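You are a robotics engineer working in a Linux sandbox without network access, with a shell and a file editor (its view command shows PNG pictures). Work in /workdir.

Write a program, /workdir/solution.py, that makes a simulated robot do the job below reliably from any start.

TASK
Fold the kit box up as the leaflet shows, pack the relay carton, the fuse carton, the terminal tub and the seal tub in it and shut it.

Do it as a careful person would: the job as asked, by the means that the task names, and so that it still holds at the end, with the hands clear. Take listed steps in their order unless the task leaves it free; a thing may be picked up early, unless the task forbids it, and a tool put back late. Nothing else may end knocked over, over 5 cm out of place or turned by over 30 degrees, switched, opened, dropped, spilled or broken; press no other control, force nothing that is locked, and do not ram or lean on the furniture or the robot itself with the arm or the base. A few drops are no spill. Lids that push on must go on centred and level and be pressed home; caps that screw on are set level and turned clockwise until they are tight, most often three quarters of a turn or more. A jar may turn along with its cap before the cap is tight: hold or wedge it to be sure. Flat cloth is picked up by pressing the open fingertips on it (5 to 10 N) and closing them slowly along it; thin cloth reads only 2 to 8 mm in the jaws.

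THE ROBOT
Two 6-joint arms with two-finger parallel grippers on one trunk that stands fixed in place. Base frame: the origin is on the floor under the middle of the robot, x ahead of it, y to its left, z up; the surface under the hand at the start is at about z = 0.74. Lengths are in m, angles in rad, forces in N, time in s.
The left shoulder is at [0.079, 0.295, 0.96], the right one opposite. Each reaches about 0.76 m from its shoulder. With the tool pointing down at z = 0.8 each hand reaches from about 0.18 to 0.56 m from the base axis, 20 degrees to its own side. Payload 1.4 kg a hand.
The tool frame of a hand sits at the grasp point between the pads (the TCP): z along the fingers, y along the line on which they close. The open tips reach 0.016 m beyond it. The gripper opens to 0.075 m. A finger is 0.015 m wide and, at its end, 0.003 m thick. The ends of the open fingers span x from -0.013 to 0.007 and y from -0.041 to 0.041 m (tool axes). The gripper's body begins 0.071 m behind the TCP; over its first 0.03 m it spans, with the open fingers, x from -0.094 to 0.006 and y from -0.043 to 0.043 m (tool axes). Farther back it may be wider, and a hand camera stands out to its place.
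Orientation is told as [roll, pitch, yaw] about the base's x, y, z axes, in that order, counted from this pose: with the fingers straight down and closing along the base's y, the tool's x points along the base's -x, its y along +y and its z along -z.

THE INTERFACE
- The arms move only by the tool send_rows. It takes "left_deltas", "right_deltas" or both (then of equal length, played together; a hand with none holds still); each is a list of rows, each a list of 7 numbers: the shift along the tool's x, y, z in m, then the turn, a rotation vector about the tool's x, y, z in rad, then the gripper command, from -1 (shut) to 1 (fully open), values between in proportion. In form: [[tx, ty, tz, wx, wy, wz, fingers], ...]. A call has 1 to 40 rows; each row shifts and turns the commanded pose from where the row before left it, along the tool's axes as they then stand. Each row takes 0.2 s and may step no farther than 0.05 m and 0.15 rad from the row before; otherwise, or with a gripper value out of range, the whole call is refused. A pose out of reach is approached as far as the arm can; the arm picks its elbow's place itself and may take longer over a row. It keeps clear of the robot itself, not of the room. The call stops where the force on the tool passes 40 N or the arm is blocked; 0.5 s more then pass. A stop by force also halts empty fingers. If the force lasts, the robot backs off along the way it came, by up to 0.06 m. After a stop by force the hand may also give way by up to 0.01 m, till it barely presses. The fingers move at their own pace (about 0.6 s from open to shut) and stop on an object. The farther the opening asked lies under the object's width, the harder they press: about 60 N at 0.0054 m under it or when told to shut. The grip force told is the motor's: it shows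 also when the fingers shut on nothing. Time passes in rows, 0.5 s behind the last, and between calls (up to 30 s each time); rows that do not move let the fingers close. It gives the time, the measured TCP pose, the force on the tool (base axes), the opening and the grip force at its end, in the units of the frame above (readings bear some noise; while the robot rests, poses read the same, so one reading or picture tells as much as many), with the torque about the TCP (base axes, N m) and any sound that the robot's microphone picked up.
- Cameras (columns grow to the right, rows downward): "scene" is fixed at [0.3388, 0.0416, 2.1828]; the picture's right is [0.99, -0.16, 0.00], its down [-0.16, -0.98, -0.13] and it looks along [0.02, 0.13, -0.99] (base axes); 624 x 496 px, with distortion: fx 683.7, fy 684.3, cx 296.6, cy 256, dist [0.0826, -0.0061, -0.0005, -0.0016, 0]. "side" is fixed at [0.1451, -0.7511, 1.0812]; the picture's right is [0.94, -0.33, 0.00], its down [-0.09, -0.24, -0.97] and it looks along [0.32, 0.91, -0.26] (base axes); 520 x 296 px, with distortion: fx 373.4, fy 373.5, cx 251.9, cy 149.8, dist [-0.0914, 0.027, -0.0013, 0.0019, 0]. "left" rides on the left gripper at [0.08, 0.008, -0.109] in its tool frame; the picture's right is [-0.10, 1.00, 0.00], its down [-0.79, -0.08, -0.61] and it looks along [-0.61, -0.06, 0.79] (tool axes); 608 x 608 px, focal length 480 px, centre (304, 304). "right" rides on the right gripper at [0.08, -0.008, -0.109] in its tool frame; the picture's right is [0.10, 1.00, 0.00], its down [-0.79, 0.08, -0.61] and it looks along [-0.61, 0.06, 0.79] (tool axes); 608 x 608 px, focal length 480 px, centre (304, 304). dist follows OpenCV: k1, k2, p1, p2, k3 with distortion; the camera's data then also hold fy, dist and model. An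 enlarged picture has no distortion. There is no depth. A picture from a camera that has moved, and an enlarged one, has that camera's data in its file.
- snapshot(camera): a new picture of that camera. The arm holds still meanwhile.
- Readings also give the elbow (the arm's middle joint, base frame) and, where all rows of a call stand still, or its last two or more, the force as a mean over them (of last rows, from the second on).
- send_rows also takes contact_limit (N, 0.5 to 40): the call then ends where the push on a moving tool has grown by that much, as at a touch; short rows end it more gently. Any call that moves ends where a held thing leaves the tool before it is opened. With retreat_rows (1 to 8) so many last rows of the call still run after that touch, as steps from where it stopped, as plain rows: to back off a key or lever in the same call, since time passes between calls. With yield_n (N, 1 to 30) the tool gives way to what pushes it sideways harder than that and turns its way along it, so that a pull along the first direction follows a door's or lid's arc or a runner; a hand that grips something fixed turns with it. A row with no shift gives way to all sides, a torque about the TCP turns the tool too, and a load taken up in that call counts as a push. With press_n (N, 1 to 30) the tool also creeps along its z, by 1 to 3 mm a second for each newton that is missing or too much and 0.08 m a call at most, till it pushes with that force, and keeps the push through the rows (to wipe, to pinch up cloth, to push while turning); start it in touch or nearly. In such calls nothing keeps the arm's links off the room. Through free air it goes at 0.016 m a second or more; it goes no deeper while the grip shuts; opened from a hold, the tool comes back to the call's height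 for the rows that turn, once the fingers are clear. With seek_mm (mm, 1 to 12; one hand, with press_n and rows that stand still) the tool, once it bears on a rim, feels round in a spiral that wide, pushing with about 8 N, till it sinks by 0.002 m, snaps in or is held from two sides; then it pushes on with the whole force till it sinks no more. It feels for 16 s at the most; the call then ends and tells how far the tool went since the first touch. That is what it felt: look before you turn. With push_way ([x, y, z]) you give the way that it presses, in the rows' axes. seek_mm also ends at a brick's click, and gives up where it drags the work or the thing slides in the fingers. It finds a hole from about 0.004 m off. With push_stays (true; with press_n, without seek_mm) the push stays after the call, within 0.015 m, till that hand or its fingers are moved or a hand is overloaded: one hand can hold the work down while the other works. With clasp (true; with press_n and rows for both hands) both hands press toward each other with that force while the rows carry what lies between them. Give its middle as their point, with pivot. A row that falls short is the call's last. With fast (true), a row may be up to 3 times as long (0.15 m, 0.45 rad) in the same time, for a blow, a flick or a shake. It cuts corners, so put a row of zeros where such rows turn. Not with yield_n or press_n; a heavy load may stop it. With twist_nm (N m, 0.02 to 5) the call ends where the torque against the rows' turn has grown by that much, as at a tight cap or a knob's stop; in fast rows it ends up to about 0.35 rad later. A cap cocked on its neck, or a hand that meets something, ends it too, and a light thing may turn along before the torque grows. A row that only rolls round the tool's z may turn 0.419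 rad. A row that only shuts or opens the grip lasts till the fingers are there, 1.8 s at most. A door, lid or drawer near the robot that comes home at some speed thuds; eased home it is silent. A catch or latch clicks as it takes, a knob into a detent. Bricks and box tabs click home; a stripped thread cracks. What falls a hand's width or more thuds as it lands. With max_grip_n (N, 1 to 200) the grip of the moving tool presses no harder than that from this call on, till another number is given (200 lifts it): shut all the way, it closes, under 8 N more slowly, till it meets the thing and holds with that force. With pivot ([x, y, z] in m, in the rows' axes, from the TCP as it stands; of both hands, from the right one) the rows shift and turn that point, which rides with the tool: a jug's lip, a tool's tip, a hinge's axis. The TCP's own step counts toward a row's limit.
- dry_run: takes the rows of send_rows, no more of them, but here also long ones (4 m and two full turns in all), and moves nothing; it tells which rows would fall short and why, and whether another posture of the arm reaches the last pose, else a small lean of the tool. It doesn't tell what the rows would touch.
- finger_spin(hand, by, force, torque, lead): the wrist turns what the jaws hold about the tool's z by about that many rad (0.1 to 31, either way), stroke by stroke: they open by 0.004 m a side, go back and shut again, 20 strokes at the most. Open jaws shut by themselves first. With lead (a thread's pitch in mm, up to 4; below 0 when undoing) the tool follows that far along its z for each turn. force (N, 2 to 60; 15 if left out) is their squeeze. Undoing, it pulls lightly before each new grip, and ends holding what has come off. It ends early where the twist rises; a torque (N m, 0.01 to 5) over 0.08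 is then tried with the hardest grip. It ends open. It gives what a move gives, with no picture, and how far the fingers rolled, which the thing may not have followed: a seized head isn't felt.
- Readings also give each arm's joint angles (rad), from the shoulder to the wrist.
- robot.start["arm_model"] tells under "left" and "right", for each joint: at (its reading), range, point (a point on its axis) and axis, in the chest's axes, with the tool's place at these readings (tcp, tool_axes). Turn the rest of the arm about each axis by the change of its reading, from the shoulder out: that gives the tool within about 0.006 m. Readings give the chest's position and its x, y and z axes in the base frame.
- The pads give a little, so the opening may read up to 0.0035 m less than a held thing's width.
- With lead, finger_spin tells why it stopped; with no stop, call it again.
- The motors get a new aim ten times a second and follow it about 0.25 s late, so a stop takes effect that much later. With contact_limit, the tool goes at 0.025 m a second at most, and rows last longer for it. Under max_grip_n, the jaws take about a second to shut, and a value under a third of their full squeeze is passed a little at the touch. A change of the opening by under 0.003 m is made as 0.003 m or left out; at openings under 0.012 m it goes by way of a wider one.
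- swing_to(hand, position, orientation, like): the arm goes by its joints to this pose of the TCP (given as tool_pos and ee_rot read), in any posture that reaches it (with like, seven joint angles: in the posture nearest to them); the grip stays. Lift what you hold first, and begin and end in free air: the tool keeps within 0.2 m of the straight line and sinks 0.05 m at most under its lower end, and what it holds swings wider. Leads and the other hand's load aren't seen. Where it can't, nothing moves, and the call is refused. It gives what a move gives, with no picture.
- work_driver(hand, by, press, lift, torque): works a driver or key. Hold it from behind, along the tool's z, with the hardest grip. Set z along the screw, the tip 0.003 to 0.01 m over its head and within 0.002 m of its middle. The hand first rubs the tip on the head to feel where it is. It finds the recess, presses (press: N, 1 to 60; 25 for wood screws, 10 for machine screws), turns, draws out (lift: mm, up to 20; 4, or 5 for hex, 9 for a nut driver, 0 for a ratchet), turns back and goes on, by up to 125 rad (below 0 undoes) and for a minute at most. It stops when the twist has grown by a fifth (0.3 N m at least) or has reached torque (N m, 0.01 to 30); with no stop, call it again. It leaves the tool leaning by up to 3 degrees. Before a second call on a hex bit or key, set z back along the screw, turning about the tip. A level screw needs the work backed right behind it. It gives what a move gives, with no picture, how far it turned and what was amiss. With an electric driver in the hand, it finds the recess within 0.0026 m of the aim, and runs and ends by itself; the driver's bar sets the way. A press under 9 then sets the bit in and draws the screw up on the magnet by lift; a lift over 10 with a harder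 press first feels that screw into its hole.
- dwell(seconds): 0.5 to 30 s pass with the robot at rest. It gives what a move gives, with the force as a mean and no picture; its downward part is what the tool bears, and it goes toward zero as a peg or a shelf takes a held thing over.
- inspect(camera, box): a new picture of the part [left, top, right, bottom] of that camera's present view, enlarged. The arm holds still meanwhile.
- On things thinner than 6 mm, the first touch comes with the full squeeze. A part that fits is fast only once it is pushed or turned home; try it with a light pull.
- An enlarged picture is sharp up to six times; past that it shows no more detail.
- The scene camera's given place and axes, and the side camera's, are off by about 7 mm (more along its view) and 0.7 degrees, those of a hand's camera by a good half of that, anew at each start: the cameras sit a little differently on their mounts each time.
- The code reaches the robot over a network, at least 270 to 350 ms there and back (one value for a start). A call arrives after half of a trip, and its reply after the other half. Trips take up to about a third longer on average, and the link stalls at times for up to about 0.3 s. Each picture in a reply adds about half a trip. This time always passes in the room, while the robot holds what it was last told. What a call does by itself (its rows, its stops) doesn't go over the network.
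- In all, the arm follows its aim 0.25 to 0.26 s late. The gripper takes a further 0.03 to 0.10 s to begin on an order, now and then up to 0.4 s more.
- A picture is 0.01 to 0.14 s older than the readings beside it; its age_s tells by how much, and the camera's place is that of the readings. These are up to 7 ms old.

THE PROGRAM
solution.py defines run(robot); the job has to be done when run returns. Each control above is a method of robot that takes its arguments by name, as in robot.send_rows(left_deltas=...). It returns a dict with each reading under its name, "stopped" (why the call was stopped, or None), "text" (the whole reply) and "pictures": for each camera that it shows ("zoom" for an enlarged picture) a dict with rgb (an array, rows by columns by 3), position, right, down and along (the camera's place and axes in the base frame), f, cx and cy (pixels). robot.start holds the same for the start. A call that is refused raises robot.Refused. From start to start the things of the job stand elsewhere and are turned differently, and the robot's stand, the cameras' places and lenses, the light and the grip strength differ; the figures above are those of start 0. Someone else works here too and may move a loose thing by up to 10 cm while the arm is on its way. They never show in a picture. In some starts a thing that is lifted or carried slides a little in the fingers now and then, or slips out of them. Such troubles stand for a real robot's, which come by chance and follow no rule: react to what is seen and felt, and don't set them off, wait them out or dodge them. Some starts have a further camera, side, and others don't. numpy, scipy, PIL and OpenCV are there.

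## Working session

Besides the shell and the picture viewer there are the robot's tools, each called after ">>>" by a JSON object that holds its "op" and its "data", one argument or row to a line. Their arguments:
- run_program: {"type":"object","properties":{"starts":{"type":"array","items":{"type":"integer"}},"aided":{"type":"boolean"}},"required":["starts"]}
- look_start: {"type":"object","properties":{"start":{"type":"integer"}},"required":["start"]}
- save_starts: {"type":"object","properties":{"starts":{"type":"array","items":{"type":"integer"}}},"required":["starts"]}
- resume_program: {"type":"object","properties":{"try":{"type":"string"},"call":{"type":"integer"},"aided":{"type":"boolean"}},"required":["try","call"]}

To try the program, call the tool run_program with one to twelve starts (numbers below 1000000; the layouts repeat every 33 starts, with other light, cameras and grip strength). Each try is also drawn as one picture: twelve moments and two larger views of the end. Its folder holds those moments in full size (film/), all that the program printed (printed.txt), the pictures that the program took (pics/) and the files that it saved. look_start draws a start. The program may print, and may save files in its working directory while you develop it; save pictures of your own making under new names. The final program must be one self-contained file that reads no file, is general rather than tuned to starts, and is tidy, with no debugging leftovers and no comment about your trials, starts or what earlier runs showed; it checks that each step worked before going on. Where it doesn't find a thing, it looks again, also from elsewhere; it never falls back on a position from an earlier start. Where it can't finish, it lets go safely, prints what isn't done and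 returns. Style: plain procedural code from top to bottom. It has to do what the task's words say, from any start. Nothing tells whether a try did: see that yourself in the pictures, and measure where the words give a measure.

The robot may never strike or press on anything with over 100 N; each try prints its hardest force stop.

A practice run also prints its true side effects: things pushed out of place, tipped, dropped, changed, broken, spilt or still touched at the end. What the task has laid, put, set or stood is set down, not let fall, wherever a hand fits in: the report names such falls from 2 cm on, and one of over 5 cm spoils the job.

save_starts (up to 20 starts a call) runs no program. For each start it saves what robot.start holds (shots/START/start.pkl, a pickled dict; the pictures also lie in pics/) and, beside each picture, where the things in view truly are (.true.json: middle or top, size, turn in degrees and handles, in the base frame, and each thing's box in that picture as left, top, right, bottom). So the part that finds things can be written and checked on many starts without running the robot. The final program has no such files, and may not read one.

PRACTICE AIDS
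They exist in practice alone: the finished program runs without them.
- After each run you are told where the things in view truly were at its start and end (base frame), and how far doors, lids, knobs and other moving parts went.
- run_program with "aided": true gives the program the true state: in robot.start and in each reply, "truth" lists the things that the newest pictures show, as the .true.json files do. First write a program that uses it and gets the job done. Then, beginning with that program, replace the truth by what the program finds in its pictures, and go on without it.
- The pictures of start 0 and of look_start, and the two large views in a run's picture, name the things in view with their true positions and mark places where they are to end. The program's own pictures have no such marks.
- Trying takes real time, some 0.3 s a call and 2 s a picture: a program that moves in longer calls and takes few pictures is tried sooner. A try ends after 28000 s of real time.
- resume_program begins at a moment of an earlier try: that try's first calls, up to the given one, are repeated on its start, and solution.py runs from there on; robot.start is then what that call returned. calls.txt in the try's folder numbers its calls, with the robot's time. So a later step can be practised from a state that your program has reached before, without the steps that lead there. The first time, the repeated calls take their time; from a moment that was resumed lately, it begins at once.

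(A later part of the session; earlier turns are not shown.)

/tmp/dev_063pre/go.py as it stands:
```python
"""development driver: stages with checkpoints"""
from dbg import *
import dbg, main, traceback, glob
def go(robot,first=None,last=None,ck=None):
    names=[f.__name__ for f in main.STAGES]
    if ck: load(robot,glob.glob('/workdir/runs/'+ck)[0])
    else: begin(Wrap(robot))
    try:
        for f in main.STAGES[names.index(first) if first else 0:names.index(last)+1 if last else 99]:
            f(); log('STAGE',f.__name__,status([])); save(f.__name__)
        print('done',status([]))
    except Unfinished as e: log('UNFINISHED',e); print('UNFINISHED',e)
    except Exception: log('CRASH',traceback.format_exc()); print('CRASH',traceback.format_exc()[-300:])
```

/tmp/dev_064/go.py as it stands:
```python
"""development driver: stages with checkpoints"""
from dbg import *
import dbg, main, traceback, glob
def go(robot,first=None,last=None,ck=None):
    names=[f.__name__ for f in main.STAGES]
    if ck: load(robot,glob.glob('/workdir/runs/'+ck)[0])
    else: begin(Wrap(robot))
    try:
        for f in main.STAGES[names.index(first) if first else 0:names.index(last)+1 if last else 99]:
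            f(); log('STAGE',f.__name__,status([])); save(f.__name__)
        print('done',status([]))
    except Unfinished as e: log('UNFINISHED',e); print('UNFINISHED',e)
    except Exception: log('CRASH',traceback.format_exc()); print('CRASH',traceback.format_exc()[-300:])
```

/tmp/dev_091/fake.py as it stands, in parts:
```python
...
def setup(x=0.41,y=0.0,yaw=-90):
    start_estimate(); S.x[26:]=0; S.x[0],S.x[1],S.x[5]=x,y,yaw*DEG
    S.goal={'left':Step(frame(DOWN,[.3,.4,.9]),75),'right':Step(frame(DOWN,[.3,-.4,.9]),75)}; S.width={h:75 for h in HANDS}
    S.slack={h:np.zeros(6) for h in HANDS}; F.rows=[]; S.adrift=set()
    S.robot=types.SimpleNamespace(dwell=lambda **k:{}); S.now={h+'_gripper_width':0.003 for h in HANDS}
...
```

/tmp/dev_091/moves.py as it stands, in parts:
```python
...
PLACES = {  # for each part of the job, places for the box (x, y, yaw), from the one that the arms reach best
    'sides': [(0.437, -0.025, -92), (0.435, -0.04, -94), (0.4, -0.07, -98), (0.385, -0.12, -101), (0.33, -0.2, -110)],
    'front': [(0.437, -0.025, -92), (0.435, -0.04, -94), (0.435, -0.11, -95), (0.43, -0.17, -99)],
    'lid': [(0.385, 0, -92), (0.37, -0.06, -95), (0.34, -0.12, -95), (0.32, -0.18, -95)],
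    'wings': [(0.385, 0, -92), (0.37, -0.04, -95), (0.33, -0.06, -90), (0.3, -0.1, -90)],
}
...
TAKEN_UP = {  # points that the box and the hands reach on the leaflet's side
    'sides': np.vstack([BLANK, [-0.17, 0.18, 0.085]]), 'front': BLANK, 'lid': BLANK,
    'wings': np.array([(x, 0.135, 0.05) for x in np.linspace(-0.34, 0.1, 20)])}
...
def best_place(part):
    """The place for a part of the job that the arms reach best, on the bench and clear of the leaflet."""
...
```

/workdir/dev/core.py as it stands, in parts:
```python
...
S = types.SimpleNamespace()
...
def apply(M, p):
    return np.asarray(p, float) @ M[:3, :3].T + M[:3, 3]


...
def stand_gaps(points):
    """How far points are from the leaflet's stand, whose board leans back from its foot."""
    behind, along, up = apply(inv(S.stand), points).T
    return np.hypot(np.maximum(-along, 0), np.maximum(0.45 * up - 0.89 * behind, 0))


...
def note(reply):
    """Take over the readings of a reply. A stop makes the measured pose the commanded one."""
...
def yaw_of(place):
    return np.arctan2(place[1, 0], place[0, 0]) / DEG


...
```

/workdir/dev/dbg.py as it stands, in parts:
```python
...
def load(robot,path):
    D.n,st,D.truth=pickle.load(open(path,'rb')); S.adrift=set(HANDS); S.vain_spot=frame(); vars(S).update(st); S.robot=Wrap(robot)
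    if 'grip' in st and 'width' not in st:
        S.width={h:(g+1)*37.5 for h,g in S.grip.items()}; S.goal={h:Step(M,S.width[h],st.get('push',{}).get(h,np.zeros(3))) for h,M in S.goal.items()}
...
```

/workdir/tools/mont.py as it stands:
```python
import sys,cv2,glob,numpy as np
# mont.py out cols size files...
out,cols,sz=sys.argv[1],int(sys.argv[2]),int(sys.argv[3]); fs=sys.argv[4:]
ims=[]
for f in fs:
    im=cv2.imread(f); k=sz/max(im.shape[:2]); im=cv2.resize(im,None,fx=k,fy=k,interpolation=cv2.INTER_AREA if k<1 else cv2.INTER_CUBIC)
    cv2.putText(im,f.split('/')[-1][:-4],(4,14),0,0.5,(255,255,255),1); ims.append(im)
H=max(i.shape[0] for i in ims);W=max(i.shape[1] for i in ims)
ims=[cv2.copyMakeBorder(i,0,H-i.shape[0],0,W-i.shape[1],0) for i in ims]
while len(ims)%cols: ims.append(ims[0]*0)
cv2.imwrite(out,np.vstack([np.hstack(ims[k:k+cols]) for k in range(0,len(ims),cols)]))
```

```bash
cd /workdir; python tools/mont.py view/m14.png 2 800 runs/092_start14/pics/000_scene.png runs/092_start14/pics/000_side.png; python - <<'E'
import json,sys
for t in json.load(open('/workdir/shots/14/pics/000_scene.true.json'))['things'] if isinstance(json.load(open('/workdir/shots/14/pics/000_scene.true.json')),dict) else json.load(open('/workdir/shots/14/pics/000_scene.true.json')):
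    if not t['name'].startswith('kit box '): print({k:t[k] for k in t if k in('name','centre','size','yaw')})
sys.path.insert(0,'/workdir/dev'); sys.path.insert(0,'/workdir/tools')
import fake,fitpose,moves
from moves import *
for s,L in fitpose.LAY.items():
    b=L['things']['kit box']; fake.setup(); S.stand,S.edge=L['stand'],L['edge']
    print(s,'stand %.0f %.0f %.0f edge %.0f'%(L['stand'][0,3]*1000,L['stand'][1,3]*1000,yaw_of(L['stand']),L['edge']*1000),'box %.0f %.0f %.0f'%(b['centre'][0]*1000,b['centre'][1]*1000,b['yaw']),'|',*['%s %.0f %.0f %.0f g%.0f'%(p,B[0,3]*1000,B[1,3]*1000,yaw_of(B),1000*stand_gaps(apply(B,TAKEN_UP[p])).min()) for p in PLACES for B in [best_place(p)]]) if L['stand'][1,3]<0.1 else 0
E
```

```text
{'name': 'kit box', 'centre': [0.354, -0.181, 0.741], 'size': [0.173, 0.133, 0.003], 'yaw': -135.0}
{'name': 'relay carton', 'centre': [0.291, 0.042, 0.755], 'size': [0.046, 0.034, 0.03], 'yaw': -63.0}
{'name': 'fuse carton', 'centre': [0.31, 0.263, 0.75], 'size': [0.055, 0.032, 0.02], 'yaw': 76.0}
{'name': 'terminal tub', 'centre': [0.287, -0.4, 0.753], 'size': [0.04, 0.04, 0.026], 'yaw': 173.0}
{'name': 'seal tub', 'centre': [0.253, -0.337, 0.751], 'size': [0.036, 0.036, 0.022], 'yaw': -109.0}
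1 stand 582 26 -14 edge 212 box 365 -138 -94 | sides 394 -91 -99 g26 front 435 -110 -95 g20 lid 353 -94 -95 g26 wings 385 0 -92 g77
4 stand 566 30 -11 edge 260 box 365 -86 -95 | sides 377 -131 -102 g31 front 438 -110 -95 g25 lid 353 -94 -95 g25 wings 385 0 -92 g63
5 stand 653 -5 1 edge 256 box 506 -106 -107 | sides 400 -70 -98 g18 front 434 -119 -96 g18 lid 366 -69 -95 g26 wings 385 0 -92 g125
8 stand 631 90 11 edge 288 box 429 -50 -77 | sides 430 -36 -93 g21 front 430 -36 -93 g21 lid 385 0 -92 g20 wings 385 0 -92 g68
9 stand 614 12 -1 edge 252 box 389 -26 170 | sides 394 -91 -99 g22 front 435 -110 -95 g21 lid 366 -69 -95 g18 wings 385 0 -92 g100
11 stand 576 51 -8 edge 184 box 421 -98 -110 | sides 391 -99 -100 g20 front 435 -80 -95 g21 lid 366 -69 -95 g21 wings 385 0 -92 g71
12 stand 714 67 15 edge 260 box 395 -71 -67 | sides 438 -25 -92 g34 front 438 -25 -92 g34 lid 385 0 -92 g56 wings 385 0 -92 g117
13 stand 725 43 15 edge 256 box 466 -166 33 | sides 437 -25 -92 g22 front 437 -25 -92 g22 lid 385 0 -92 g60 wings 385 0 -92 g121
14 stand 427 -3 -9 edge 200 box 354 -181 -135 | sides 354 -166 -106 g26 front 431 -161 -98 g26 lid 331 -146 -95 g23 wings 300 -100 -90 g18
15 stand 555 45 10 edge 148 box 414 -96 -93 | sides 389 -106 -100 g22 front 435 -90 -95 g21 lid 361 -77 -95 g22 wings 359 -46 -94 g20
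16 stand 619 42 -10 edge 276 box 447 -102 -82 | sides 400 -70 -98 g24 front 454 -90 -95 g23 lid 372 -51 -95 g20 wings 385 0 -92 g109
17 stand 739 -34 3 edge 288 box 509 -171 -92 | sides 430 -25 -92 g33 front 430 -25 -92 g33 lid 385 0 -92 g71 wings 385 0 -92 g189
21 stand 576 2 -12 edge 208 box 379 -38 -118 | sides 389 -106 -100 g21 front 434 -127 -96 g19 lid 344 -111 -95 g20 wings 385 0 -92 g72
22 stand 617 -39 18 edge 172 box 318 -168 -92 | sides 377 -131 -102 g25 front 431 -153 -98 g21 lid 349 -103 -95 g18 wings 359 -46 -94 g20
26 stand 705 35 -6 edge 356 box 513 -129 103 | sides 436 -36 -93 g19 front 436 -36 -93 g19 lid 431 -34 -94 g21 wings 426 0 -92 g149
27 stand 653 -50 8 edge 216 box 465 -220 -90 | sides 391 -99 -100 g19 front 431 -161 -98 g26 lid 357 -86 -95 g22 wings 385 0 -92 g82
28 stand 597 3 5 edge 196 box 297 -100 -95 | sides 389 -106 -100 g27 front 434 -119 -96 g21 lid 353 -94 -95 g19 wings 385 0 -92 g55
30 stand 540 43 2 edge 192 box 370 -126 -115 | sides 387 -113 -101 g23 front 435 -100 -95 g24 lid 361 -77 -95 g18 wings 385 0 -92 g20
31 stand 727 11 10 edge 316 box 449 -89 -93 | sides 436 -31 -93 g18 front 436 -31 -93 g18 lid 391 0 -92 g53 wings 386 0 -92 g143
32 stand 700 -42 15 edge 252 box 481 -219 -82 | sides 405 -66 -97 g19 front 435 -110 -95 g21 lid 385 0 -92 g19 wings 385 0 -92 g80
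```

View /workdir/view/m14.png

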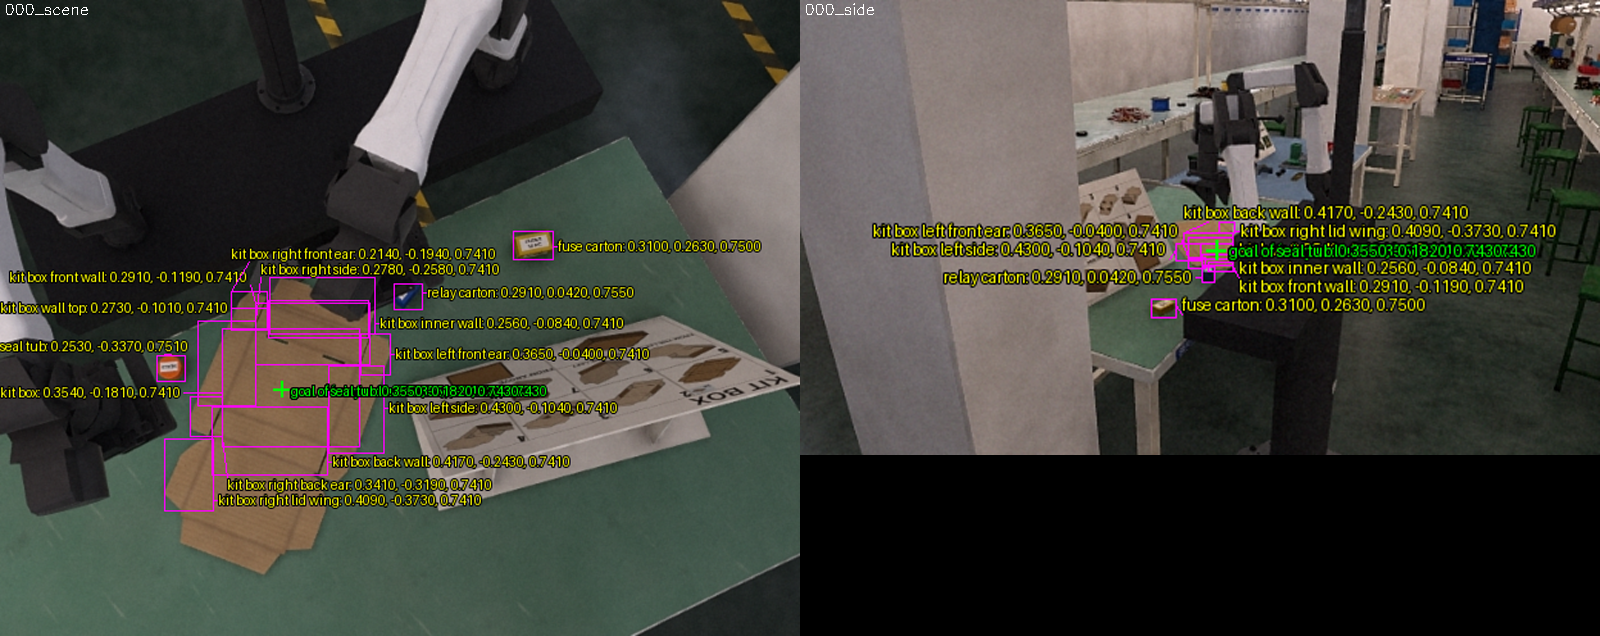

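```bash
cd /workdir; cat solution.py
cat tools/sum.sh
```

```text
import sys; sys.path.insert(0,'/workdir/dev')
from go import *
def run(robot): go(robot)
#!/bin/bash
# sum.sh runprefix : retries, stops and failed looks
for d in /workdir/runs/$1*; do echo "== ${d##*_} $(grep -E "BEGIN|LOST|UNFIN|carry [0-9]" $d/log.txt | sed -E 's/ +\|.*//; s/ \[\(.*//; s/BEGIN //; s/raising the /R/; s/turning the /T/; s/ wall//; s/ ears in//; s/\[[0-9]+\] //; s/ of /\//; s/rolling the front/roll/; s/moving the box/mv/; s/folding the wings and the flap/W/; s/shutting the lid/shut/; s/carry /c/' | tr '\n' ' ')"; grep STOPPED $d/log.txt | grep -v "left the tool" | cut -c1-100; grep "look.*False" $d/log.txt | cut -c1-110; grep -c "out of reach" $d/log.txt | grep -v '^0' | sed 's/^/short:/'; done
```

>>> {"op": "run_program", "data": {
  "starts": [153,154,136,159,162,133,141,143,147,160,137,164],
  "aided": true
}}

```text
start 153: the program ran to its end; ended at 1337 s after 588 calls; force stops 0; side effects: none; picture: runs/093_start153/film.png
truly, at the start (base frame, m): kit box middle [0.379, -0.038, 0.741], turned -118.0 degrees; relay carton middle [0.502, 0.129, 0.755], turned 65.0 degrees; kit box inside top [0.381, -0.039, 0.743], turned -118.0 degrees; fuse carton middle [0.385, 0.182, 0.75], turned 23.0 degrees; terminal tub middle [0.269, -0.25, 0.753], turned -143.0 degrees; seal tub middle [0.399, -0.343, 0.751], turned -73.0 degrees; kit box right side middle [0.329, -0.134, 0.741], turned to 0.0 degrees (shut 90.0, open 0.0); kit box right back ear middle [0.407, -0.174, 0.741], turned to 0.0 degrees (shut 90.0, open 0.0); kit box right front ear middle [0.249, -0.092, 0.741], turned to -0.0 degrees (shut 90.0, open 0.0); kit box right lid wing middle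 [0.488, -0.205, 0.741], turned to 0.0 degrees (shut 90.0, open 0.0); kit box back wall middle [0.458, -0.079, 0.741], turned to -0.0 degrees (shut 90.0, open 0.0); kit box lid middle [0.531, -0.117, 0.741], turned to -0.0 degrees (shut 90.0, open 0.0); kit box front wall middle [0.301, 0.003, 0.741], turned to -0.0 degrees (shut 90.0, open 0.0); kit box wall top middle [0.279, 0.015, 0.741], turned to -0.0 degrees (shut 90.0, open 0.0); kit box inner wall middle [0.257, 0.026, 0.741], turned to 0.0 degrees (shut 90.0, open 0.0); kit box lid flap middle [0.601, -0.154, 0.741], turned to 0.0 degrees (shut 90.0, open 0.0)
truly, at the end (base frame, m): kit box middle [0.38, 0.002, 0.741], turned -93.0 degrees; relay carton middle [0.403, 0.04, 0.758], turned 88.0 degrees; kit box inside top [0.382, 0.002, 0.743], turned -93.0 degrees; fuse carton middle [0.358, 0.041, 0.753], turned -92.0 degrees; seal tub middle [0.357, -0.015, 0.754], turned -172.0 degrees; kit box left front ear middle [0.32, 0.064, 0.763], turned to 89.5 degrees (shut 90.0, open 0.0); kit box right front ear middle [0.314, -0.055, 0.763], turned to 89.5 degrees (shut 90.0, open 0.0); kit box right side middle [0.376, -0.085, 0.763], turned to 89.0 degrees (shut 90.0, open 0.0); kit box left side middle [0.384, 0.089, 0.763], turned to 89.0 degrees (shut 90.0, open 0.0); kit box right lid wing middle [0.381, -0.079, 0.769], turned to 96.4 degrees (shut 90.0, open 0.0); kit box left lid wing middle [0.388, 0.082, 0.769], turned to 94.2 degrees (shut 90.0, open 0.0); kit box wall top middle [0.317, 0.005, 0.785], turned to 80.0 degrees (shut 90.0, open 0.0); kit box front wall middle [0.314, 0.005, 0.763], turned to 89.4 degrees (shut 90.0, open 0.0); kit box lid flap middle [0.325, 0.004, 0.768], turned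 to 87.0 degrees (shut 90.0, open 0.0); kit box inner wall middle [0.321, 0.004, 0.765], turned to 98.9 degrees (shut 90.0, open 0.0); kit box right back ear middle [0.441, -0.063, 0.763], turned to 89.4 degrees (shut 90.0, open 0.0)
truly, parts that move: kit box right side turns from 90 (shut) to 0 (open) degrees: 0 at the start, 0 to 142.1 on the way, 89 at the end; kit box right back ear turns from 90 (shut) to 0 (open) degrees: 0 at the start, -17.3 to 154.7 on the way, 89.4 at the end; kit box right front ear turns from 90 (shut) to 0 (open) degrees: -0 at the start, -17.3 to 147.4 on the way, 89.5 at the end; kit box right lid wing turns from 90 (shut) to 0 (open) degrees: 0 at the start, 0 to 163 on the way, 96.4 at the end; kit box back wall turns from 90 (shut) to 0 (open) degrees: -0 at the start, -0.5 to 90.6 on the way, 87 at the end; kit box lid turns from 90 (shut) to 0 (open) degrees: -0 at the start, -0 to 92.4 on the way, 92.4 at the end; kit box front wall turns from 90 (shut) to 0 (open) degrees: -0 at the start, -0 to 92.5 on the way, 89.4 at the end; kit box wall top turns from 90 (shut) to 0 (open) degrees: -0 at the start, -0 to 98.6 on the way, 80 at the end
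done  | rside=89 lside=89 rfe=90 lfe=90 front=89 top=80 inner=99 rwing=96 lwing=94 flap=87 (380 2 741 y-93 t0)

start 154: the program ran to its end; ended at 1328 s after 584 calls; force stops 0; side effects: none; picture: runs/093_start154/film.png
truly, at the start (base frame, m): kit box middle [0.318, -0.168, 0.741], turned -92.0 degrees; relay carton middle [0.382, 0.103, 0.755], turned -36.0 degrees; kit box inside top [0.32, -0.168, 0.743], turned -92.0 degrees; fuse carton middle [0.232, 0.05, 0.75], turned -104.0 degrees; terminal tub middle [0.25, -0.416, 0.753], turned 47.0 degrees; seal tub middle [0.489, -0.402, 0.751], turned -142.0 degrees; kit box left front ear middle [0.231, -0.058, 0.741], turned to -0.0 degrees (shut 90.0, open 0.0); kit box left side middle [0.321, -0.06, 0.741], turned to 0.0 degrees (shut 90.0, open 0.0); kit box left back ear middle [0.409, -0.063, 0.741], turned to 0.0 degrees (shut 90.0, open 0.0); kit box front wall middle [0.23, -0.166, 0.741], turned to -0.0 degrees (shut 90.0, open 0.0); kit box wall top middle [0.205, -0.165, 0.741], turned to -0.0 degrees (shut 90.0, open 0.0); kit box right side middle [0.315, -0.276, 0.741], turned to 0.0 degrees (shut 90.0, open 0.0); kit box inner wall middle [0.181, -0.164, 0.741], turned to 0.0 degrees (shut 90.0, open 0.0); kit box right front ear middle [0.225, -0.274, 0.741], turned to -0.0 degrees (shut 90.0, open 0.0); kit box right back ear middle [0.403, -0.278, 0.741], turned to 0.0 degrees (shut 90.0, open 0.0); kit box back wall middle [0.406, -0.17, 0.741], turned to -0.0 degrees (shut 90.0, open 0.0)
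truly, at the end (base frame, m): kit box middle [0.349, -0.058, 0.741], turned -93.0 degrees; relay carton middle [0.375, -0.024, 0.758], turned -92.0 degrees; kit box inside top [0.351, -0.058, 0.743], turned -93.0 degrees; fuse carton middle [0.329, -0.019, 0.753], turned -94.0 degrees; terminal tub middle [0.367, -0.103, 0.756], turned -164.0 degrees; seal tub middle [0.326, -0.078, 0.754], turned 132.0 degrees; kit box right front ear middle [0.282, -0.114, 0.763], turned to 89.5 degrees (shut 90.0, open 0.0); kit box right side middle [0.344, -0.144, 0.763], turned to 89.1 degrees (shut 90.0, open 0.0); kit box right lid wing middle [0.349, -0.138, 0.769], turned to 97.9 degrees (shut 90.0, open 0.0); kit box wall top middle [0.286, -0.054, 0.785], turned to 79.8 degrees (shut 90.0, open 0.0); kit box front wall middle [0.282, -0.054, 0.763], turned to 89.4 degrees (shut 90.0, open 0.0); kit box lid flap middle [0.294, -0.054, 0.767], turned to 86.6 degrees (shut 90.0, open 0.0); kit box inner wall middle [0.289, -0.054, 0.765], turned to 99.1 degrees (shut 90.0, open 0.0); kit box right back ear middle [0.409, -0.124, 0.763], turned to 89.5 degrees (shut 90.0, open 0.0); kit box lid middle [0.356, -0.058, 0.784], turned to 92.9 degrees (shut 90.0, open 0.0); kit box left front ear middle [0.289, 0.006, 0.763], turned to 89.5 degrees (shut 90.0, open 0.0)
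truly, parts that move: kit box left front ear turns from 90 (shut) to 0 (open) degrees: -0 at the start, -24.4 to 144.3 on the way, 89.5 at the end; kit box left side turns from 90 (shut) to 0 (open) degrees: 0 at the start, 0 to 144.7 on the way, 89.1 at the end; kit box left back ear turns from 90 (shut) to 0 (open) degrees: 0 at the start, -24.4 to 155.9 on the way, 89.5 at the end; kit box front wall turns from 90 (shut) to 0 (open) degrees: -0 at the start, -0 to 90.7 on the way, 89.4 at the end; kit box wall top turns from 90 (shut) to 0 (open) degrees: -0 at the start, -0 to 98.4 on the way, 79.8 at the end; kit box right side turns from 90 (shut) to 0 (open) degrees: 0 at the start, 0 to 143.4 on the way, 89.1 at the end; kit box inner wall turns from 90 (shut) to 0 (open) degrees: 0 at the start, 0 to 110.8 on the way, 99.1 at the end; kit box right front ear turns from 90 (shut) to 0 (open) degrees: -0 at the start, -21 to 147 on the way, 89.5 at the end
done  | rside=89 rfe=90 lfe=90 rbe=90 front=89 top=80 inner=99 lid=93 rwing=98 flap=87 (349 -58 741 y-93 t0)

start 136: the program ran to its end; ended at 1238 s after 536 calls; force stops 0; side effects: none; picture: runs/093_start136/film.png
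truly, at the start (base frame, m): kit box middle [0.365, -0.086, 0.741], turned -95.0 degrees; relay carton middle [0.383, 0.11, 0.755], turned 104.0 degrees; kit box inside top [0.367, -0.086, 0.743], turned -95.0 degrees; fuse carton middle [0.391, 0.245, 0.75], turned 31.0 degrees; terminal tub middle [0.304, -0.295, 0.753], turned 93.0 degrees; seal tub middle [0.492, -0.377, 0.751], turned -161.0 degrees; kit box left front ear middle [0.286, 0.03, 0.741], turned to -0.0 degrees (shut 90.0, open 0.0); kit box right side middle [0.355, -0.193, 0.741], turned to 0.0 degrees (shut 90.0, open 0.0); kit box right front ear middle [0.265, -0.185, 0.741], turned to -0.0 degrees (shut 90.0, open 0.0); kit box left side middle [0.375, 0.022, 0.741], turned to 0.0 degrees (shut 90.0, open 0.0); kit box wall top middle [0.253, -0.075, 0.741], turned to -0.0 degrees (shut 90.0, open 0.0); kit box front wall middle [0.277, -0.077, 0.741], turned to -0.0 degrees (shut 90.0, open 0.0); kit box right back ear middle [0.442, -0.201, 0.741], turned to 0.0 degrees (shut 90.0, open 0.0); kit box inner wall middle [0.228, -0.073, 0.741], turned to -0.0 degrees (shut 90.0, open 0.0); kit box back wall middle [0.453, -0.094, 0.741], turned to -0.0 degrees (shut 90.0, open 0.0); kit box left back ear middle [0.463, 0.013, 0.741], turned to 0.0 degrees (shut 90.0, open 0.0)
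truly, at the end (base frame, m): kit box middle [0.383, -0.007, 0.741], turned -93.0 degrees; relay carton middle [0.407, 0.027, 0.758], turned 86.0 degrees; kit box inside top [0.384, -0.007, 0.743], turned -93.0 degrees; fuse carton middle [0.36, 0.032, 0.753], turned -93.0 degrees; seal tub middle [0.36, -0.025, 0.754], turned 123.0 degrees; kit box right front ear middle [0.316, -0.063, 0.763], turned to 89.5 degrees (shut 90.0, open 0.0); kit box right side middle [0.378, -0.094, 0.763], turned to 89.0 degrees (shut 90.0, open 0.0); kit box left front ear middle [0.323, 0.056, 0.763], turned to 89.5 degrees (shut 90.0, open 0.0); kit box right lid wing middle [0.382, -0.087, 0.769], turned to 96.4 degrees (shut 90.0, open 0.0); kit box left side middle [0.388, 0.08, 0.763], turned to 89.0 degrees (shut 90.0, open 0.0); kit box left lid wing middle [0.391, 0.073, 0.769], turned to 96.4 degrees (shut 90.0, open 0.0); kit box wall top middle [0.319, -0.003, 0.785], turned to 79.9 degrees (shut 90.0, open 0.0); kit box front wall middle [0.316, -0.003, 0.763], turned to 89.4 degrees (shut 90.0, open 0.0); kit box lid flap middle [0.327, -0.004, 0.768], turned to 87.3 degrees (shut 90.0, open 0.0); kit box inner wall middle [0.323, -0.003, 0.765], turned to 99.0 degrees (shut 90.0, open 0.0); kit box right back ear middle [0.443, -0.073, 0.763], turned to 89.3 degrees (shut 90.0, open 0.0)
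truly, parts that move: kit box left front ear turns from 90 (shut) to 0 (open) degrees: -0 at the start, -18.4 to 142.9 on the way, 89.5 at the end; kit box right side turns from 90 (shut) to 0 (open) degrees: 0 at the start, -0.1 to 141.3 on the way, 89 at the end; kit box right front ear turns from 90 (shut) to 0 (open) degrees: -0 at the start, -14.6 to 144.1 on the way, 89.5 at the end; kit box left side turns from 90 (shut) to 0 (open) degrees: 0 at the start, -0.1 to 142.5 on the way, 89 at the end; kit box wall top turns from 90 (shut) to 0 (open) degrees: -0 at the start, -0 to 97.3 on the way, 79.9 at the end; kit box front wall turns from 90 (shut) to 0 (open) degrees: -0 at the start, -0 to 92 on the way, 89.4 at the end; kit box right back ear turns from 90 (shut) to 0 (open) degrees: 0 at the start, -14.6 to 156.1 on the way, 89.3 at the end; kit box inner wall turns from 90 (shut) to 0 (open) degrees: -0 at the start, -0 to 109.3 on the way, 99 at the end
done  | rside=89 lside=89 rfe=90 lfe=90 front=89 top=80 inner=99 rwing=96 lwing=96 flap=87 (383 -7 741 y-93 t0)

start 159: the program ran to its end; ended at 1224 s after 539 calls; force stops 0; side effects: none; picture: runs/093_start159/film.png
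truly, at the start (base frame, m): kit box middle [0.465, -0.22, 0.741], turned -90.0 degrees; relay carton middle [0.461, 0.196, 0.755], turned -62.0 degrees; kit box inside top [0.467, -0.22, 0.743], turned -90.0 degrees; fuse carton middle [0.349, 0.018, 0.75], turned -109.0 degrees; terminal tub middle [0.41, -0.432, 0.753], turned 106.0 degrees; seal tub middle [0.274, -0.354, 0.751], turned -154.0 degrees; kit box right front ear middle [0.375, -0.329, 0.741], turned to -0.0 degrees (shut 90.0, open 0.0); kit box right side middle [0.466, -0.329, 0.741], turned to 0.0 degrees (shut 90.0, open 0.0); kit box left front ear middle [0.374, -0.113, 0.741], turned to -0.0 degrees (shut 90.0, open 0.0); kit box inner wall middle [0.327, -0.221, 0.741], turned to 0.0 degrees (shut 90.0, open 0.0); kit box wall top middle [0.352, -0.221, 0.741], turned to -0.0 degrees (shut 90.0, open 0.0); kit box front wall middle [0.377, -0.221, 0.741], turned to -0.0 degrees (shut 90.0, open 0.0); kit box left side middle [0.464, -0.112, 0.741], turned to 0.0 degrees (shut 90.0, open 0.0); kit box right back ear middle [0.553, -0.328, 0.741], turned to 0.0 degrees (shut 90.0, open 0.0); kit box back wall middle [0.553, -0.22, 0.741], turned to -0.0 degrees (shut 90.0, open 0.0); kit box left back ear middle [0.552, -0.112, 0.741], turned to 0.0 degrees (shut 90.0, open 0.0)
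truly, at the end (base frame, m): kit box middle [0.376, -0.002, 0.741], turned -93.0 degrees; relay carton middle [0.402, 0.031, 0.758], turned -93.0 degrees; kit box inside top [0.377, -0.002, 0.743], turned -93.0 degrees; fuse carton middle [0.354, 0.036, 0.753], turned -94.0 degrees; terminal tub middle [0.395, -0.051, 0.756], turned -4.0 degrees; kit box right front ear middle [0.309, -0.058, 0.763], turned to 89.5 degrees (shut 90.0, open 0.0); kit box left front ear middle [0.316, 0.061, 0.763], turned to 89.5 degrees (shut 90.0, open 0.0); kit box right side middle [0.371, -0.089, 0.763], turned to 89.0 degrees (shut 90.0, open 0.0); kit box right lid wing middle [0.376, -0.082, 0.769], turned to 96.9 degrees (shut 90.0, open 0.0); kit box left side middle [0.38, 0.085, 0.763], turned to 89.0 degrees (shut 90.0, open 0.0); kit box left lid wing middle [0.384, 0.079, 0.769], turned to 93.8 degrees (shut 90.0, open 0.0); kit box wall top middle [0.312, 0.001, 0.785], turned to 80.0 degrees (shut 90.0, open 0.0); kit box front wall middle [0.309, 0.002, 0.763], turned to 89.4 degrees (shut 90.0, open 0.0); kit box lid flap middle [0.321, 0.001, 0.768], turned to 86.9 degrees (shut 90.0, open 0.0); kit box inner wall middle [0.316, 0.001, 0.765], turned to 98.9 degrees (shut 90.0, open 0.0); kit box right back ear middle [0.436, -0.068, 0.763], turned to 89.4 degrees (shut 90.0, open 0.0)
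truly, parts that move: kit box right front ear turns from 90 (shut) to 0 (open) degrees: -0 at the start, -14.7 to 147.3 on the way, 89.5 at the end; kit box right side turns from 90 (shut) to 0 (open) degrees: 0 at the start, 0 to 141.4 on the way, 89 at the end; kit box left front ear turns from 90 (shut) to 0 (open) degrees: -0 at the start, -19.6 to 142.3 on the way, 89.5 at the end; kit box inner wall turns from 90 (shut) to 0 (open) degrees: 0 at the start, 0 to 109.6 on the way, 98.9 at the end; kit box wall top turns from 90 (shut) to 0 (open) degrees: -0 at the start, -0 to 98.2 on the way, 80 at the end; kit box front wall turns from 90 (shut) to 0 (open) degrees: -0 at the start, -0 to 91.6 on the way, 89.4 at the end; kit box left side turns from 90 (shut) to 0 (open) degrees: 0 at the start, -0.1 to 142.9 on the way, 89 at the end; kit box right back ear turns from 90 (shut) to 0 (open) degrees: 0 at the start, -14.6 to 153.7 on the way, 89.4 at the end
done  | rside=89 lside=89 rfe=90 lfe=90 front=89 top=80 inner=99 rwing=97 lwing=94 flap=87 (376 -2 741 y-93 t0)

start 162: the program ran to its end; ended at 1231 s after 534 calls; force stops 0; side effects: none; picture: runs/093_start162/film.png
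truly, at the start (base frame, m): kit box middle [0.37, -0.126, 0.741], turned -115.0 degrees; relay carton middle [0.413, 0.096, 0.755], turned 112.0 degrees; kit box inside top [0.372, -0.127, 0.743], turned -115.0 degrees; fuse carton middle [0.271, 0.19, 0.75], turned -34.0 degrees; terminal tub middle [0.326, -0.334, 0.753], turned -169.0 degrees; seal tub middle [0.354, -0.423, 0.751], turned -105.0 degrees; kit box right back ear middle [0.403, -0.261, 0.741], turned to 0.0 degrees (shut 90.0, open 0.0); kit box left front ear middle [0.335, 0.01, 0.741], turned to -0.0 degrees (shut 90.0, open 0.0); kit box right lid wing middle [0.486, -0.289, 0.741], turned to 0.0 degrees (shut 90.0, open 0.0); kit box inner wall middle [0.246, -0.067, 0.741], turned to 0.0 degrees (shut 90.0, open 0.0); kit box wall top middle [0.268, -0.078, 0.741], turned to -0.0 degrees (shut 90.0, open 0.0); kit box right side middle [0.324, -0.224, 0.741], turned to 0.0 degrees (shut 90.0, open 0.0); kit box front wall middle [0.291, -0.088, 0.741], turned to -0.0 degrees (shut 90.0, open 0.0); kit box left side middle [0.417, -0.028, 0.741], turned to 0.0 degrees (shut 90.0, open 0.0); kit box back wall middle [0.45, -0.164, 0.741], turned to -0.0 degrees (shut 90.0, open 0.0); kit box right front ear middle [0.243, -0.185, 0.741], turned to -0.0 degrees (shut 90.0, open 0.0)
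truly, at the end (base frame, m): kit box middle [0.377, -0.005, 0.741], turned -93.0 degrees; relay carton middle [0.401, 0.031, 0.758], turned 88.0 degrees; kit box inside top [0.379, -0.005, 0.743], turned -93.0 degrees; fuse carton middle [0.355, 0.037, 0.753], turned -93.0 degrees; terminal tub middle [0.396, -0.052, 0.756], turned 68.0 degrees; seal tub middle [0.353, -0.025, 0.754], turned 174.0 degrees; kit box left front ear middle [0.317, 0.058, 0.763], turned to 89.5 degrees (shut 90.0, open 0.0); kit box right front ear middle [0.31, -0.061, 0.763], turned to 89.5 degrees (shut 90.0, open 0.0); kit box right side middle [0.372, -0.092, 0.763], turned to 89.0 degrees (shut 90.0, open 0.0); kit box right lid wing middle [0.377, -0.085, 0.769], turned to 96.7 degrees (shut 90.0, open 0.0); kit box left side middle [0.382, 0.082, 0.763], turned to 89.0 degrees (shut 90.0, open 0.0); kit box left lid wing middle [0.386, 0.075, 0.769], turned to 97.4 degrees (shut 90.0, open 0.0); kit box wall top middle [0.313, -0.001, 0.785], turned to 79.4 degrees (shut 90.0, open 0.0); kit box front wall middle [0.31, -0.001, 0.763], turned to 89.4 degrees (shut 90.0, open 0.0); kit box lid flap middle [0.322, -0.002, 0.769], turned to 87.0 degrees (shut 90.0, open 0.0); kit box inner wall middle [0.317, -0.001, 0.765], turned to 99.5 degrees (shut 90.0, open 0.0)
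truly, parts that move: kit box right back ear turns from 90 (shut) to 0 (open) degrees: 0 at the start, -22.5 to 155.2 on the way, 89.3 at the end; kit box left front ear turns from 90 (shut) to 0 (open) degrees: -0 at the start, -19.9 to 147.2 on the way, 89.5 at the end; kit box right lid wing turns from 90 (shut) to 0 (open) degrees: 0 at the start, 0 to 164.2 on the way, 96.7 at the end; kit box inner wall turns from 90 (shut) to 0 (open) degrees: 0 at the start, 0 to 110.9 on the way, 99.5 at the end; kit box wall top turns from 90 (shut) to 0 (open) degrees: -0 at the start, -0 to 98 on the way, 79.4 at the end; kit box right side turns from 90 (shut) to 0 (open) degrees: 0 at the start, 0 to 144 on the way, 89 at the end; kit box front wall turns from 90 (shut) to 0 (open) degrees: -0 at the start, -0 to 91 on the way, 89.4 at the end; kit box left side turns from 90 (shut) to 0 (open) degrees: 0 at the start, 0 to 143 on the way, 89 at the end
done  | rside=89 lside=89 rfe=90 lfe=90 front=89 top=79 inner=100 rwing=97 lwing=97 flap=87 (377 -5 741 y-93 t0)

start 133: the program ran to its end; ended at 1231 s after 522 calls; force stops 0; side effects: none; picture: runs/093_start133/film.png
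truly, at the start (base frame, m): kit box middle [0.365, -0.138, 0.741], turned -94.0 degrees; relay carton middle [0.379, 0.165, 0.755], turned 36.0 degrees; kit box inside top [0.367, -0.138, 0.743], turned -94.0 degrees; fuse carton middle [0.418, 0.097, 0.75], turned 164.0 degrees; terminal tub middle [0.453, -0.335, 0.753], turned -108.0 degrees; seal tub middle [0.36, -0.313, 0.751], turned 23.0 degrees; kit box right front ear middle [0.268, -0.24, 0.741], turned to -0.0 degrees (shut 90.0, open 0.0); kit box right side middle [0.358, -0.246, 0.741], turned to 0.0 degrees (shut 90.0, open 0.0); kit box front wall middle [0.277, -0.132, 0.741], turned to -0.0 degrees (shut 90.0, open 0.0); kit box left front ear middle [0.282, -0.025, 0.741], turned to -0.0 degrees (shut 90.0, open 0.0); kit box wall top middle [0.252, -0.131, 0.741], turned to -0.0 degrees (shut 90.0, open 0.0); kit box right back ear middle [0.446, -0.251, 0.741], turned to 0.0 degrees (shut 90.0, open 0.0); kit box inner wall middle [0.228, -0.129, 0.741], turned to 0.0 degrees (shut 90.0, open 0.0); kit box left side middle [0.372, -0.03, 0.741], turned to 0.0 degrees (shut 90.0, open 0.0); kit box back wall middle [0.453, -0.144, 0.741], turned to -0.0 degrees (shut 90.0, open 0.0); kit box left back ear middle [0.46, -0.036, 0.741], turned to 0.0 degrees (shut 90.0, open 0.0)
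truly, at the end (base frame, m): kit box middle [0.372, 0.001, 0.741], turned -93.0 degrees; relay carton middle [0.395, 0.035, 0.758], turned -93.0 degrees; kit box inside top [0.374, 0.001, 0.743], turned -93.0 degrees; fuse carton middle [0.348, 0.038, 0.753], turned 87.0 degrees; terminal tub middle [0.387, -0.044, 0.756], turned 129.0 degrees; seal tub middle [0.347, -0.018, 0.754], turned -81.0 degrees; kit box left front ear middle [0.311, 0.063, 0.763], turned to 89.5 degrees (shut 90.0, open 0.0); kit box right front ear middle [0.306, -0.056, 0.763], turned to 89.5 degrees (shut 90.0, open 0.0); kit box right side middle [0.368, -0.086, 0.763], turned to 89.1 degrees (shut 90.0, open 0.0); kit box left side middle [0.376, 0.088, 0.763], turned to 89.1 degrees (shut 90.0, open 0.0); kit box right lid wing middle [0.373, -0.079, 0.768], turned to 96.7 degrees (shut 90.0, open 0.0); kit box left lid wing middle [0.38, 0.081, 0.768], turned to 94.9 degrees (shut 90.0, open 0.0); kit box wall top middle [0.308, 0.004, 0.785], turned to 79.8 degrees (shut 90.0, open 0.0); kit box front wall middle [0.305, 0.004, 0.763], turned to 89.4 degrees (shut 90.0, open 0.0); kit box inner wall middle [0.312, 0.004, 0.765], turned to 99.1 degrees (shut 90.0, open 0.0); kit box lid flap middle [0.317, 0.003, 0.767], turned to 86.3 degrees (shut 90.0, open 0.0)
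truly, parts that move: kit box right front ear turns from 90 (shut) to 0 (open) degrees: -0 at the start, -19.4 to 146.5 on the way, 89.5 at the end; kit box right side turns from 90 (shut) to 0 (open) degrees: 0 at the start, 0 to 142.9 on the way, 89.1 at the end; kit box front wall turns from 90 (shut) to 0 (open) degrees: -0 at the start, -0 to 91.2 on the way, 89.4 at the end; kit box left front ear turns from 90 (shut) to 0 (open) degrees: -0 at the start, -18.5 to 144.1 on the way, 89.5 at the end; kit box wall top turns from 90 (shut) to 0 (open) degrees: -0 at the start, -0 to 98.4 on the way, 79.8 at the end; kit box right back ear turns from 90 (shut) to 0 (open) degrees: 0 at the start, -19.4 to 154.3 on the way, 89.5 at the end; kit box inner wall turns from 90 (shut) to 0 (open) degrees: 0 at the start, 0 to 108.5 on the way, 99.1 at the end; kit box left side turns from 90 (shut) to 0 (open) degrees: 0 at the start, -0.1 to 142.6 on the way, 89.1 at the end
done  | rside=89 lside=89 rfe=90 lfe=90 front=89 top=80 inner=99 rwing=97 lwing=95 flap=86 (372 1 741 y-93 t0)

start 141: the program ran to its end; ended at 1284 s after 544 calls; force stops 0; side effects: none; picture: runs/093_start141/film.png
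truly, at the start (base frame, m): kit box middle [0.389, -0.026, 0.741], turned 170.0 degrees; relay carton middle [0.49, 0.198, 0.755], turned -10.0 degrees; kit box inside top [0.388, -0.028, 0.743], turned 170.0 degrees; fuse carton middle [0.403, 0.29, 0.75], turned 152.0 degrees; terminal tub middle [0.491, -0.348, 0.753], turned -97.0 degrees; seal tub middle [0.296, -0.348, 0.751], turned 108.0 degrees; kit box lid middle [0.358, -0.195, 0.741], turned to -0.0 degrees (shut 90.0, open 0.0); kit box lid flap middle [0.344, -0.272, 0.741], turned to 0.0 degrees (shut 90.0, open 0.0); kit box right lid wing middle [0.261, -0.18, 0.741], turned to 0.0 degrees (shut 90.0, open 0.0); kit box back wall middle [0.373, -0.113, 0.741], turned to -0.0 degrees (shut 90.0, open 0.0); kit box left lid wing middle [0.454, -0.215, 0.741], turned to 0.0 degrees (shut 90.0, open 0.0); kit box right back ear middle [0.267, -0.093, 0.741], turned to 0.0 degrees (shut 90.0, open 0.0); kit box right front ear middle [0.299, 0.082, 0.741], turned to -0.0 degrees (shut 90.0, open 0.0); kit box right side middle [0.282, -0.007, 0.741], turned to 0.0 degrees (shut 90.0, open 0.0); kit box left back ear middle [0.479, -0.132, 0.741], turned to 0.0 degrees (shut 90.0, open 0.0); kit box front wall middle [0.404, 0.06, 0.741], turned to -0.0 degrees (shut 90.0, open 0.0)
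truly, at the end (base frame, m): kit box middle [0.382, 0.004, 0.741], turned -93.0 degrees; relay carton middle [0.406, 0.046, 0.758], turned -93.0 degrees; kit box inside top [0.384, 0.004, 0.743], turned -93.0 degrees; fuse carton middle [0.36, 0.043, 0.753], turned 86.0 degrees; seal tub middle [0.357, -0.016, 0.754], turned 11.0 degrees; kit box left front ear middle [0.322, 0.067, 0.763], turned to 89.5 degrees (shut 90.0, open 0.0); kit box right front ear middle [0.315, -0.052, 0.763], turned to 89.5 degrees (shut 90.0, open 0.0); kit box right side middle [0.377, -0.083, 0.763], turned to 89.0 degrees (shut 90.0, open 0.0); kit box right lid wing middle [0.381, -0.076, 0.769], turned to 96.4 degrees (shut 90.0, open 0.0); kit box left side middle [0.387, 0.091, 0.763], turned to 89.0 degrees (shut 90.0, open 0.0); kit box left lid wing middle [0.391, 0.083, 0.769], turned to 98.3 degrees (shut 90.0, open 0.0); kit box wall top middle [0.319, 0.008, 0.785], turned to 79.7 degrees (shut 90.0, open 0.0); kit box front wall middle [0.315, 0.008, 0.763], turned to 89.4 degrees (shut 90.0, open 0.0); kit box inner wall middle [0.322, 0.007, 0.765], turned to 99.2 degrees (shut 90.0, open 0.0); kit box lid flap middle [0.327, 0.007, 0.768], turned to 87.0 degrees (shut 90.0, open 0.0); kit box right back ear middle [0.441, -0.062, 0.763], turned to 90.3 degrees (shut 90.0, open 0.0)
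truly, parts that move: kit box lid turns from 90 (shut) to 0 (open) degrees: -0 at the start, -0 to 92.5 on the way, 92.5 at the end; kit box lid flap turns from 90 (shut) to 0 (open) degrees: 0 at the start, -1.3 to 117.3 on the way, 87 at the end; kit box right lid wing turns from 90 (shut) to 0 (open) degrees: 0 at the start, 0 to 162.2 on the way, 96.4 at the end; kit box back wall turns from 90 (shut) to 0 (open) degrees: -0 at the start, -0.6 to 90.7 on the way, 87.1 at the end; kit box left lid wing turns from 90 (shut) to 0 (open) degrees: 0 at the start, -0.2 to 166.8 on the way, 98.3 at the end; kit box right back ear turns from 90 (shut) to 0 (open) degrees: 0 at the start, -25.5 to 156.4 on the way, 90.3 at the end; kit box right front ear turns from 90 (shut) to 0 (open) degrees: -0 at the start, -25.6 to 141.7 on the way, 89.5 at the end; kit box right side turns from 90 (shut) to 0 (open) degrees: 0 at the start, -0.1 to 145.1 on the way, 89 at the end
done  | rside=89 lside=89 rfe=90 lfe=90 front=89 top=80 inner=99 rwing=96 lwing=98 flap=87 (382 4 741 y-93 t0)

start 143: the program ran to its end; ended at 1191 s after 517 calls; force stops 0; side effects: none; picture: runs/093_start143/film.png
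truly, at the start (base frame, m): kit box middle [0.421, -0.098, 0.741], turned -110.0 degrees; relay carton middle [0.316, 0.098, 0.755], turned 32.0 degrees; kit box inside top [0.422, -0.099, 0.743], turned -110.0 degrees; fuse carton middle [0.44, 0.095, 0.75], turned 149.0 degrees; terminal tub middle [0.487, -0.398, 0.753], turned -129.0 degrees; seal tub middle [0.307, -0.311, 0.751], turned 62.0 degrees; kit box inner wall middle [0.292, -0.05, 0.741], turned to 0.0 degrees (shut 90.0, open 0.0); kit box wall top middle [0.315, -0.059, 0.741], turned to -0.0 degrees (shut 90.0, open 0.0); kit box left front ear middle [0.374, 0.034, 0.741], turned to -0.0 degrees (shut 90.0, open 0.0); kit box front wall middle [0.338, -0.067, 0.741], turned to -0.0 degrees (shut 90.0, open 0.0); kit box right side middle [0.383, -0.2, 0.741], turned to 0.0 degrees (shut 90.0, open 0.0); kit box right front ear middle [0.298, -0.168, 0.741], turned to -0.0 degrees (shut 90.0, open 0.0); kit box right back ear middle [0.465, -0.23, 0.741], turned to 0.0 degrees (shut 90.0, open 0.0); kit box left side middle [0.458, 0.003, 0.741], turned to 0.0 degrees (shut 90.0, open 0.0); kit box right lid wing middle [0.55, -0.251, 0.741], turned to 0.0 degrees (shut 90.0, open 0.0); kit box back wall middle [0.503, -0.129, 0.741], turned to -0.0 degrees (shut 90.0, open 0.0)
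truly, at the end (base frame, m): kit box middle [0.386, -0.002, 0.741], turned -93.0 degrees; relay carton middle [0.41, 0.035, 0.758], turned -94.0 degrees; kit box inside top [0.388, -0.002, 0.743], turned -93.0 degrees; seal tub middle [0.363, -0.021, 0.754], turned -47.0 degrees; kit box left front ear middle [0.327, 0.062, 0.763], turned to 89.5 degrees (shut 90.0, open 0.0); kit box right front ear middle [0.319, -0.058, 0.763], turned to 89.5 degrees (shut 90.0, open 0.0); kit box right side middle [0.381, -0.088, 0.763], turned to 89.0 degrees (shut 90.0, open 0.0); kit box right lid wing middle [0.386, -0.082, 0.769], turned to 96.8 degrees (shut 90.0, open 0.0); kit box left side middle [0.391, 0.085, 0.763], turned to 89.0 degrees (shut 90.0, open 0.0); kit box left lid wing middle [0.395, 0.078, 0.769], turned to 97.0 degrees (shut 90.0, open 0.0); kit box wall top middle [0.323, 0.002, 0.785], turned to 80.0 degrees (shut 90.0, open 0.0); kit box front wall middle [0.32, 0.002, 0.763], turned to 89.4 degrees (shut 90.0, open 0.0); kit box inner wall middle [0.327, 0.002, 0.765], turned to 98.9 degrees (shut 90.0, open 0.0); kit box lid flap middle [0.331, 0.002, 0.768], turned to 87.1 degrees (shut 90.0, open 0.0); kit box right back ear middle [0.446, -0.068, 0.763], turned to 89.3 degrees (shut 90.0, open 0.0); kit box lid middle [0.393, -0.002, 0.785], turned to 92.5 degrees (shut 90.0, open 0.0)
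truly, parts that move: kit box inner wall turns from 90 (shut) to 0 (open) degrees: 0 at the start, 0 to 110.9 on the way, 98.9 at the end; kit box wall top turns from 90 (shut) to 0 (open) degrees: -0 at the start, -0 to 98.4 on the way, 80 at the end; kit box left front ear turns from 90 (shut) to 0 (open) degrees: -0 at the start, -9 to 143.2 on the way, 89.5 at the end; kit box front wall turns from 90 (shut) to 0 (open) degrees: -0 at the start, -0 to 91.3 on the way, 89.4 at the end; kit box right side turns from 90 (shut) to 0 (open) degrees: 0 at the start, 0 to 145.3 on the way, 89 at the end; kit box right front ear turns from 90 (shut) to 0 (open) degrees: -0 at the start, -26 to 143.9 on the way, 89.5 at the end; kit box right back ear turns from 90 (shut) to 0 (open) degrees: 0 at the start, -26 to 155.3 on the way, 89.3 at the end; kit box left side turns from 90 (shut) to 0 (open) degrees: 0 at the start, 0 to 138.7 on the way, 89 at the end
done  | rside=89 lside=89 rfe=90 lfe=90 front=89 top=80 inner=99 rwing=97 lwing=97 flap=87 (386 -2 741 y-93 t0)

start 147: the program ran to its end; ended at 1190 s after 514 calls; force stops 0; side effects: none; picture: runs/093_start147/film.png
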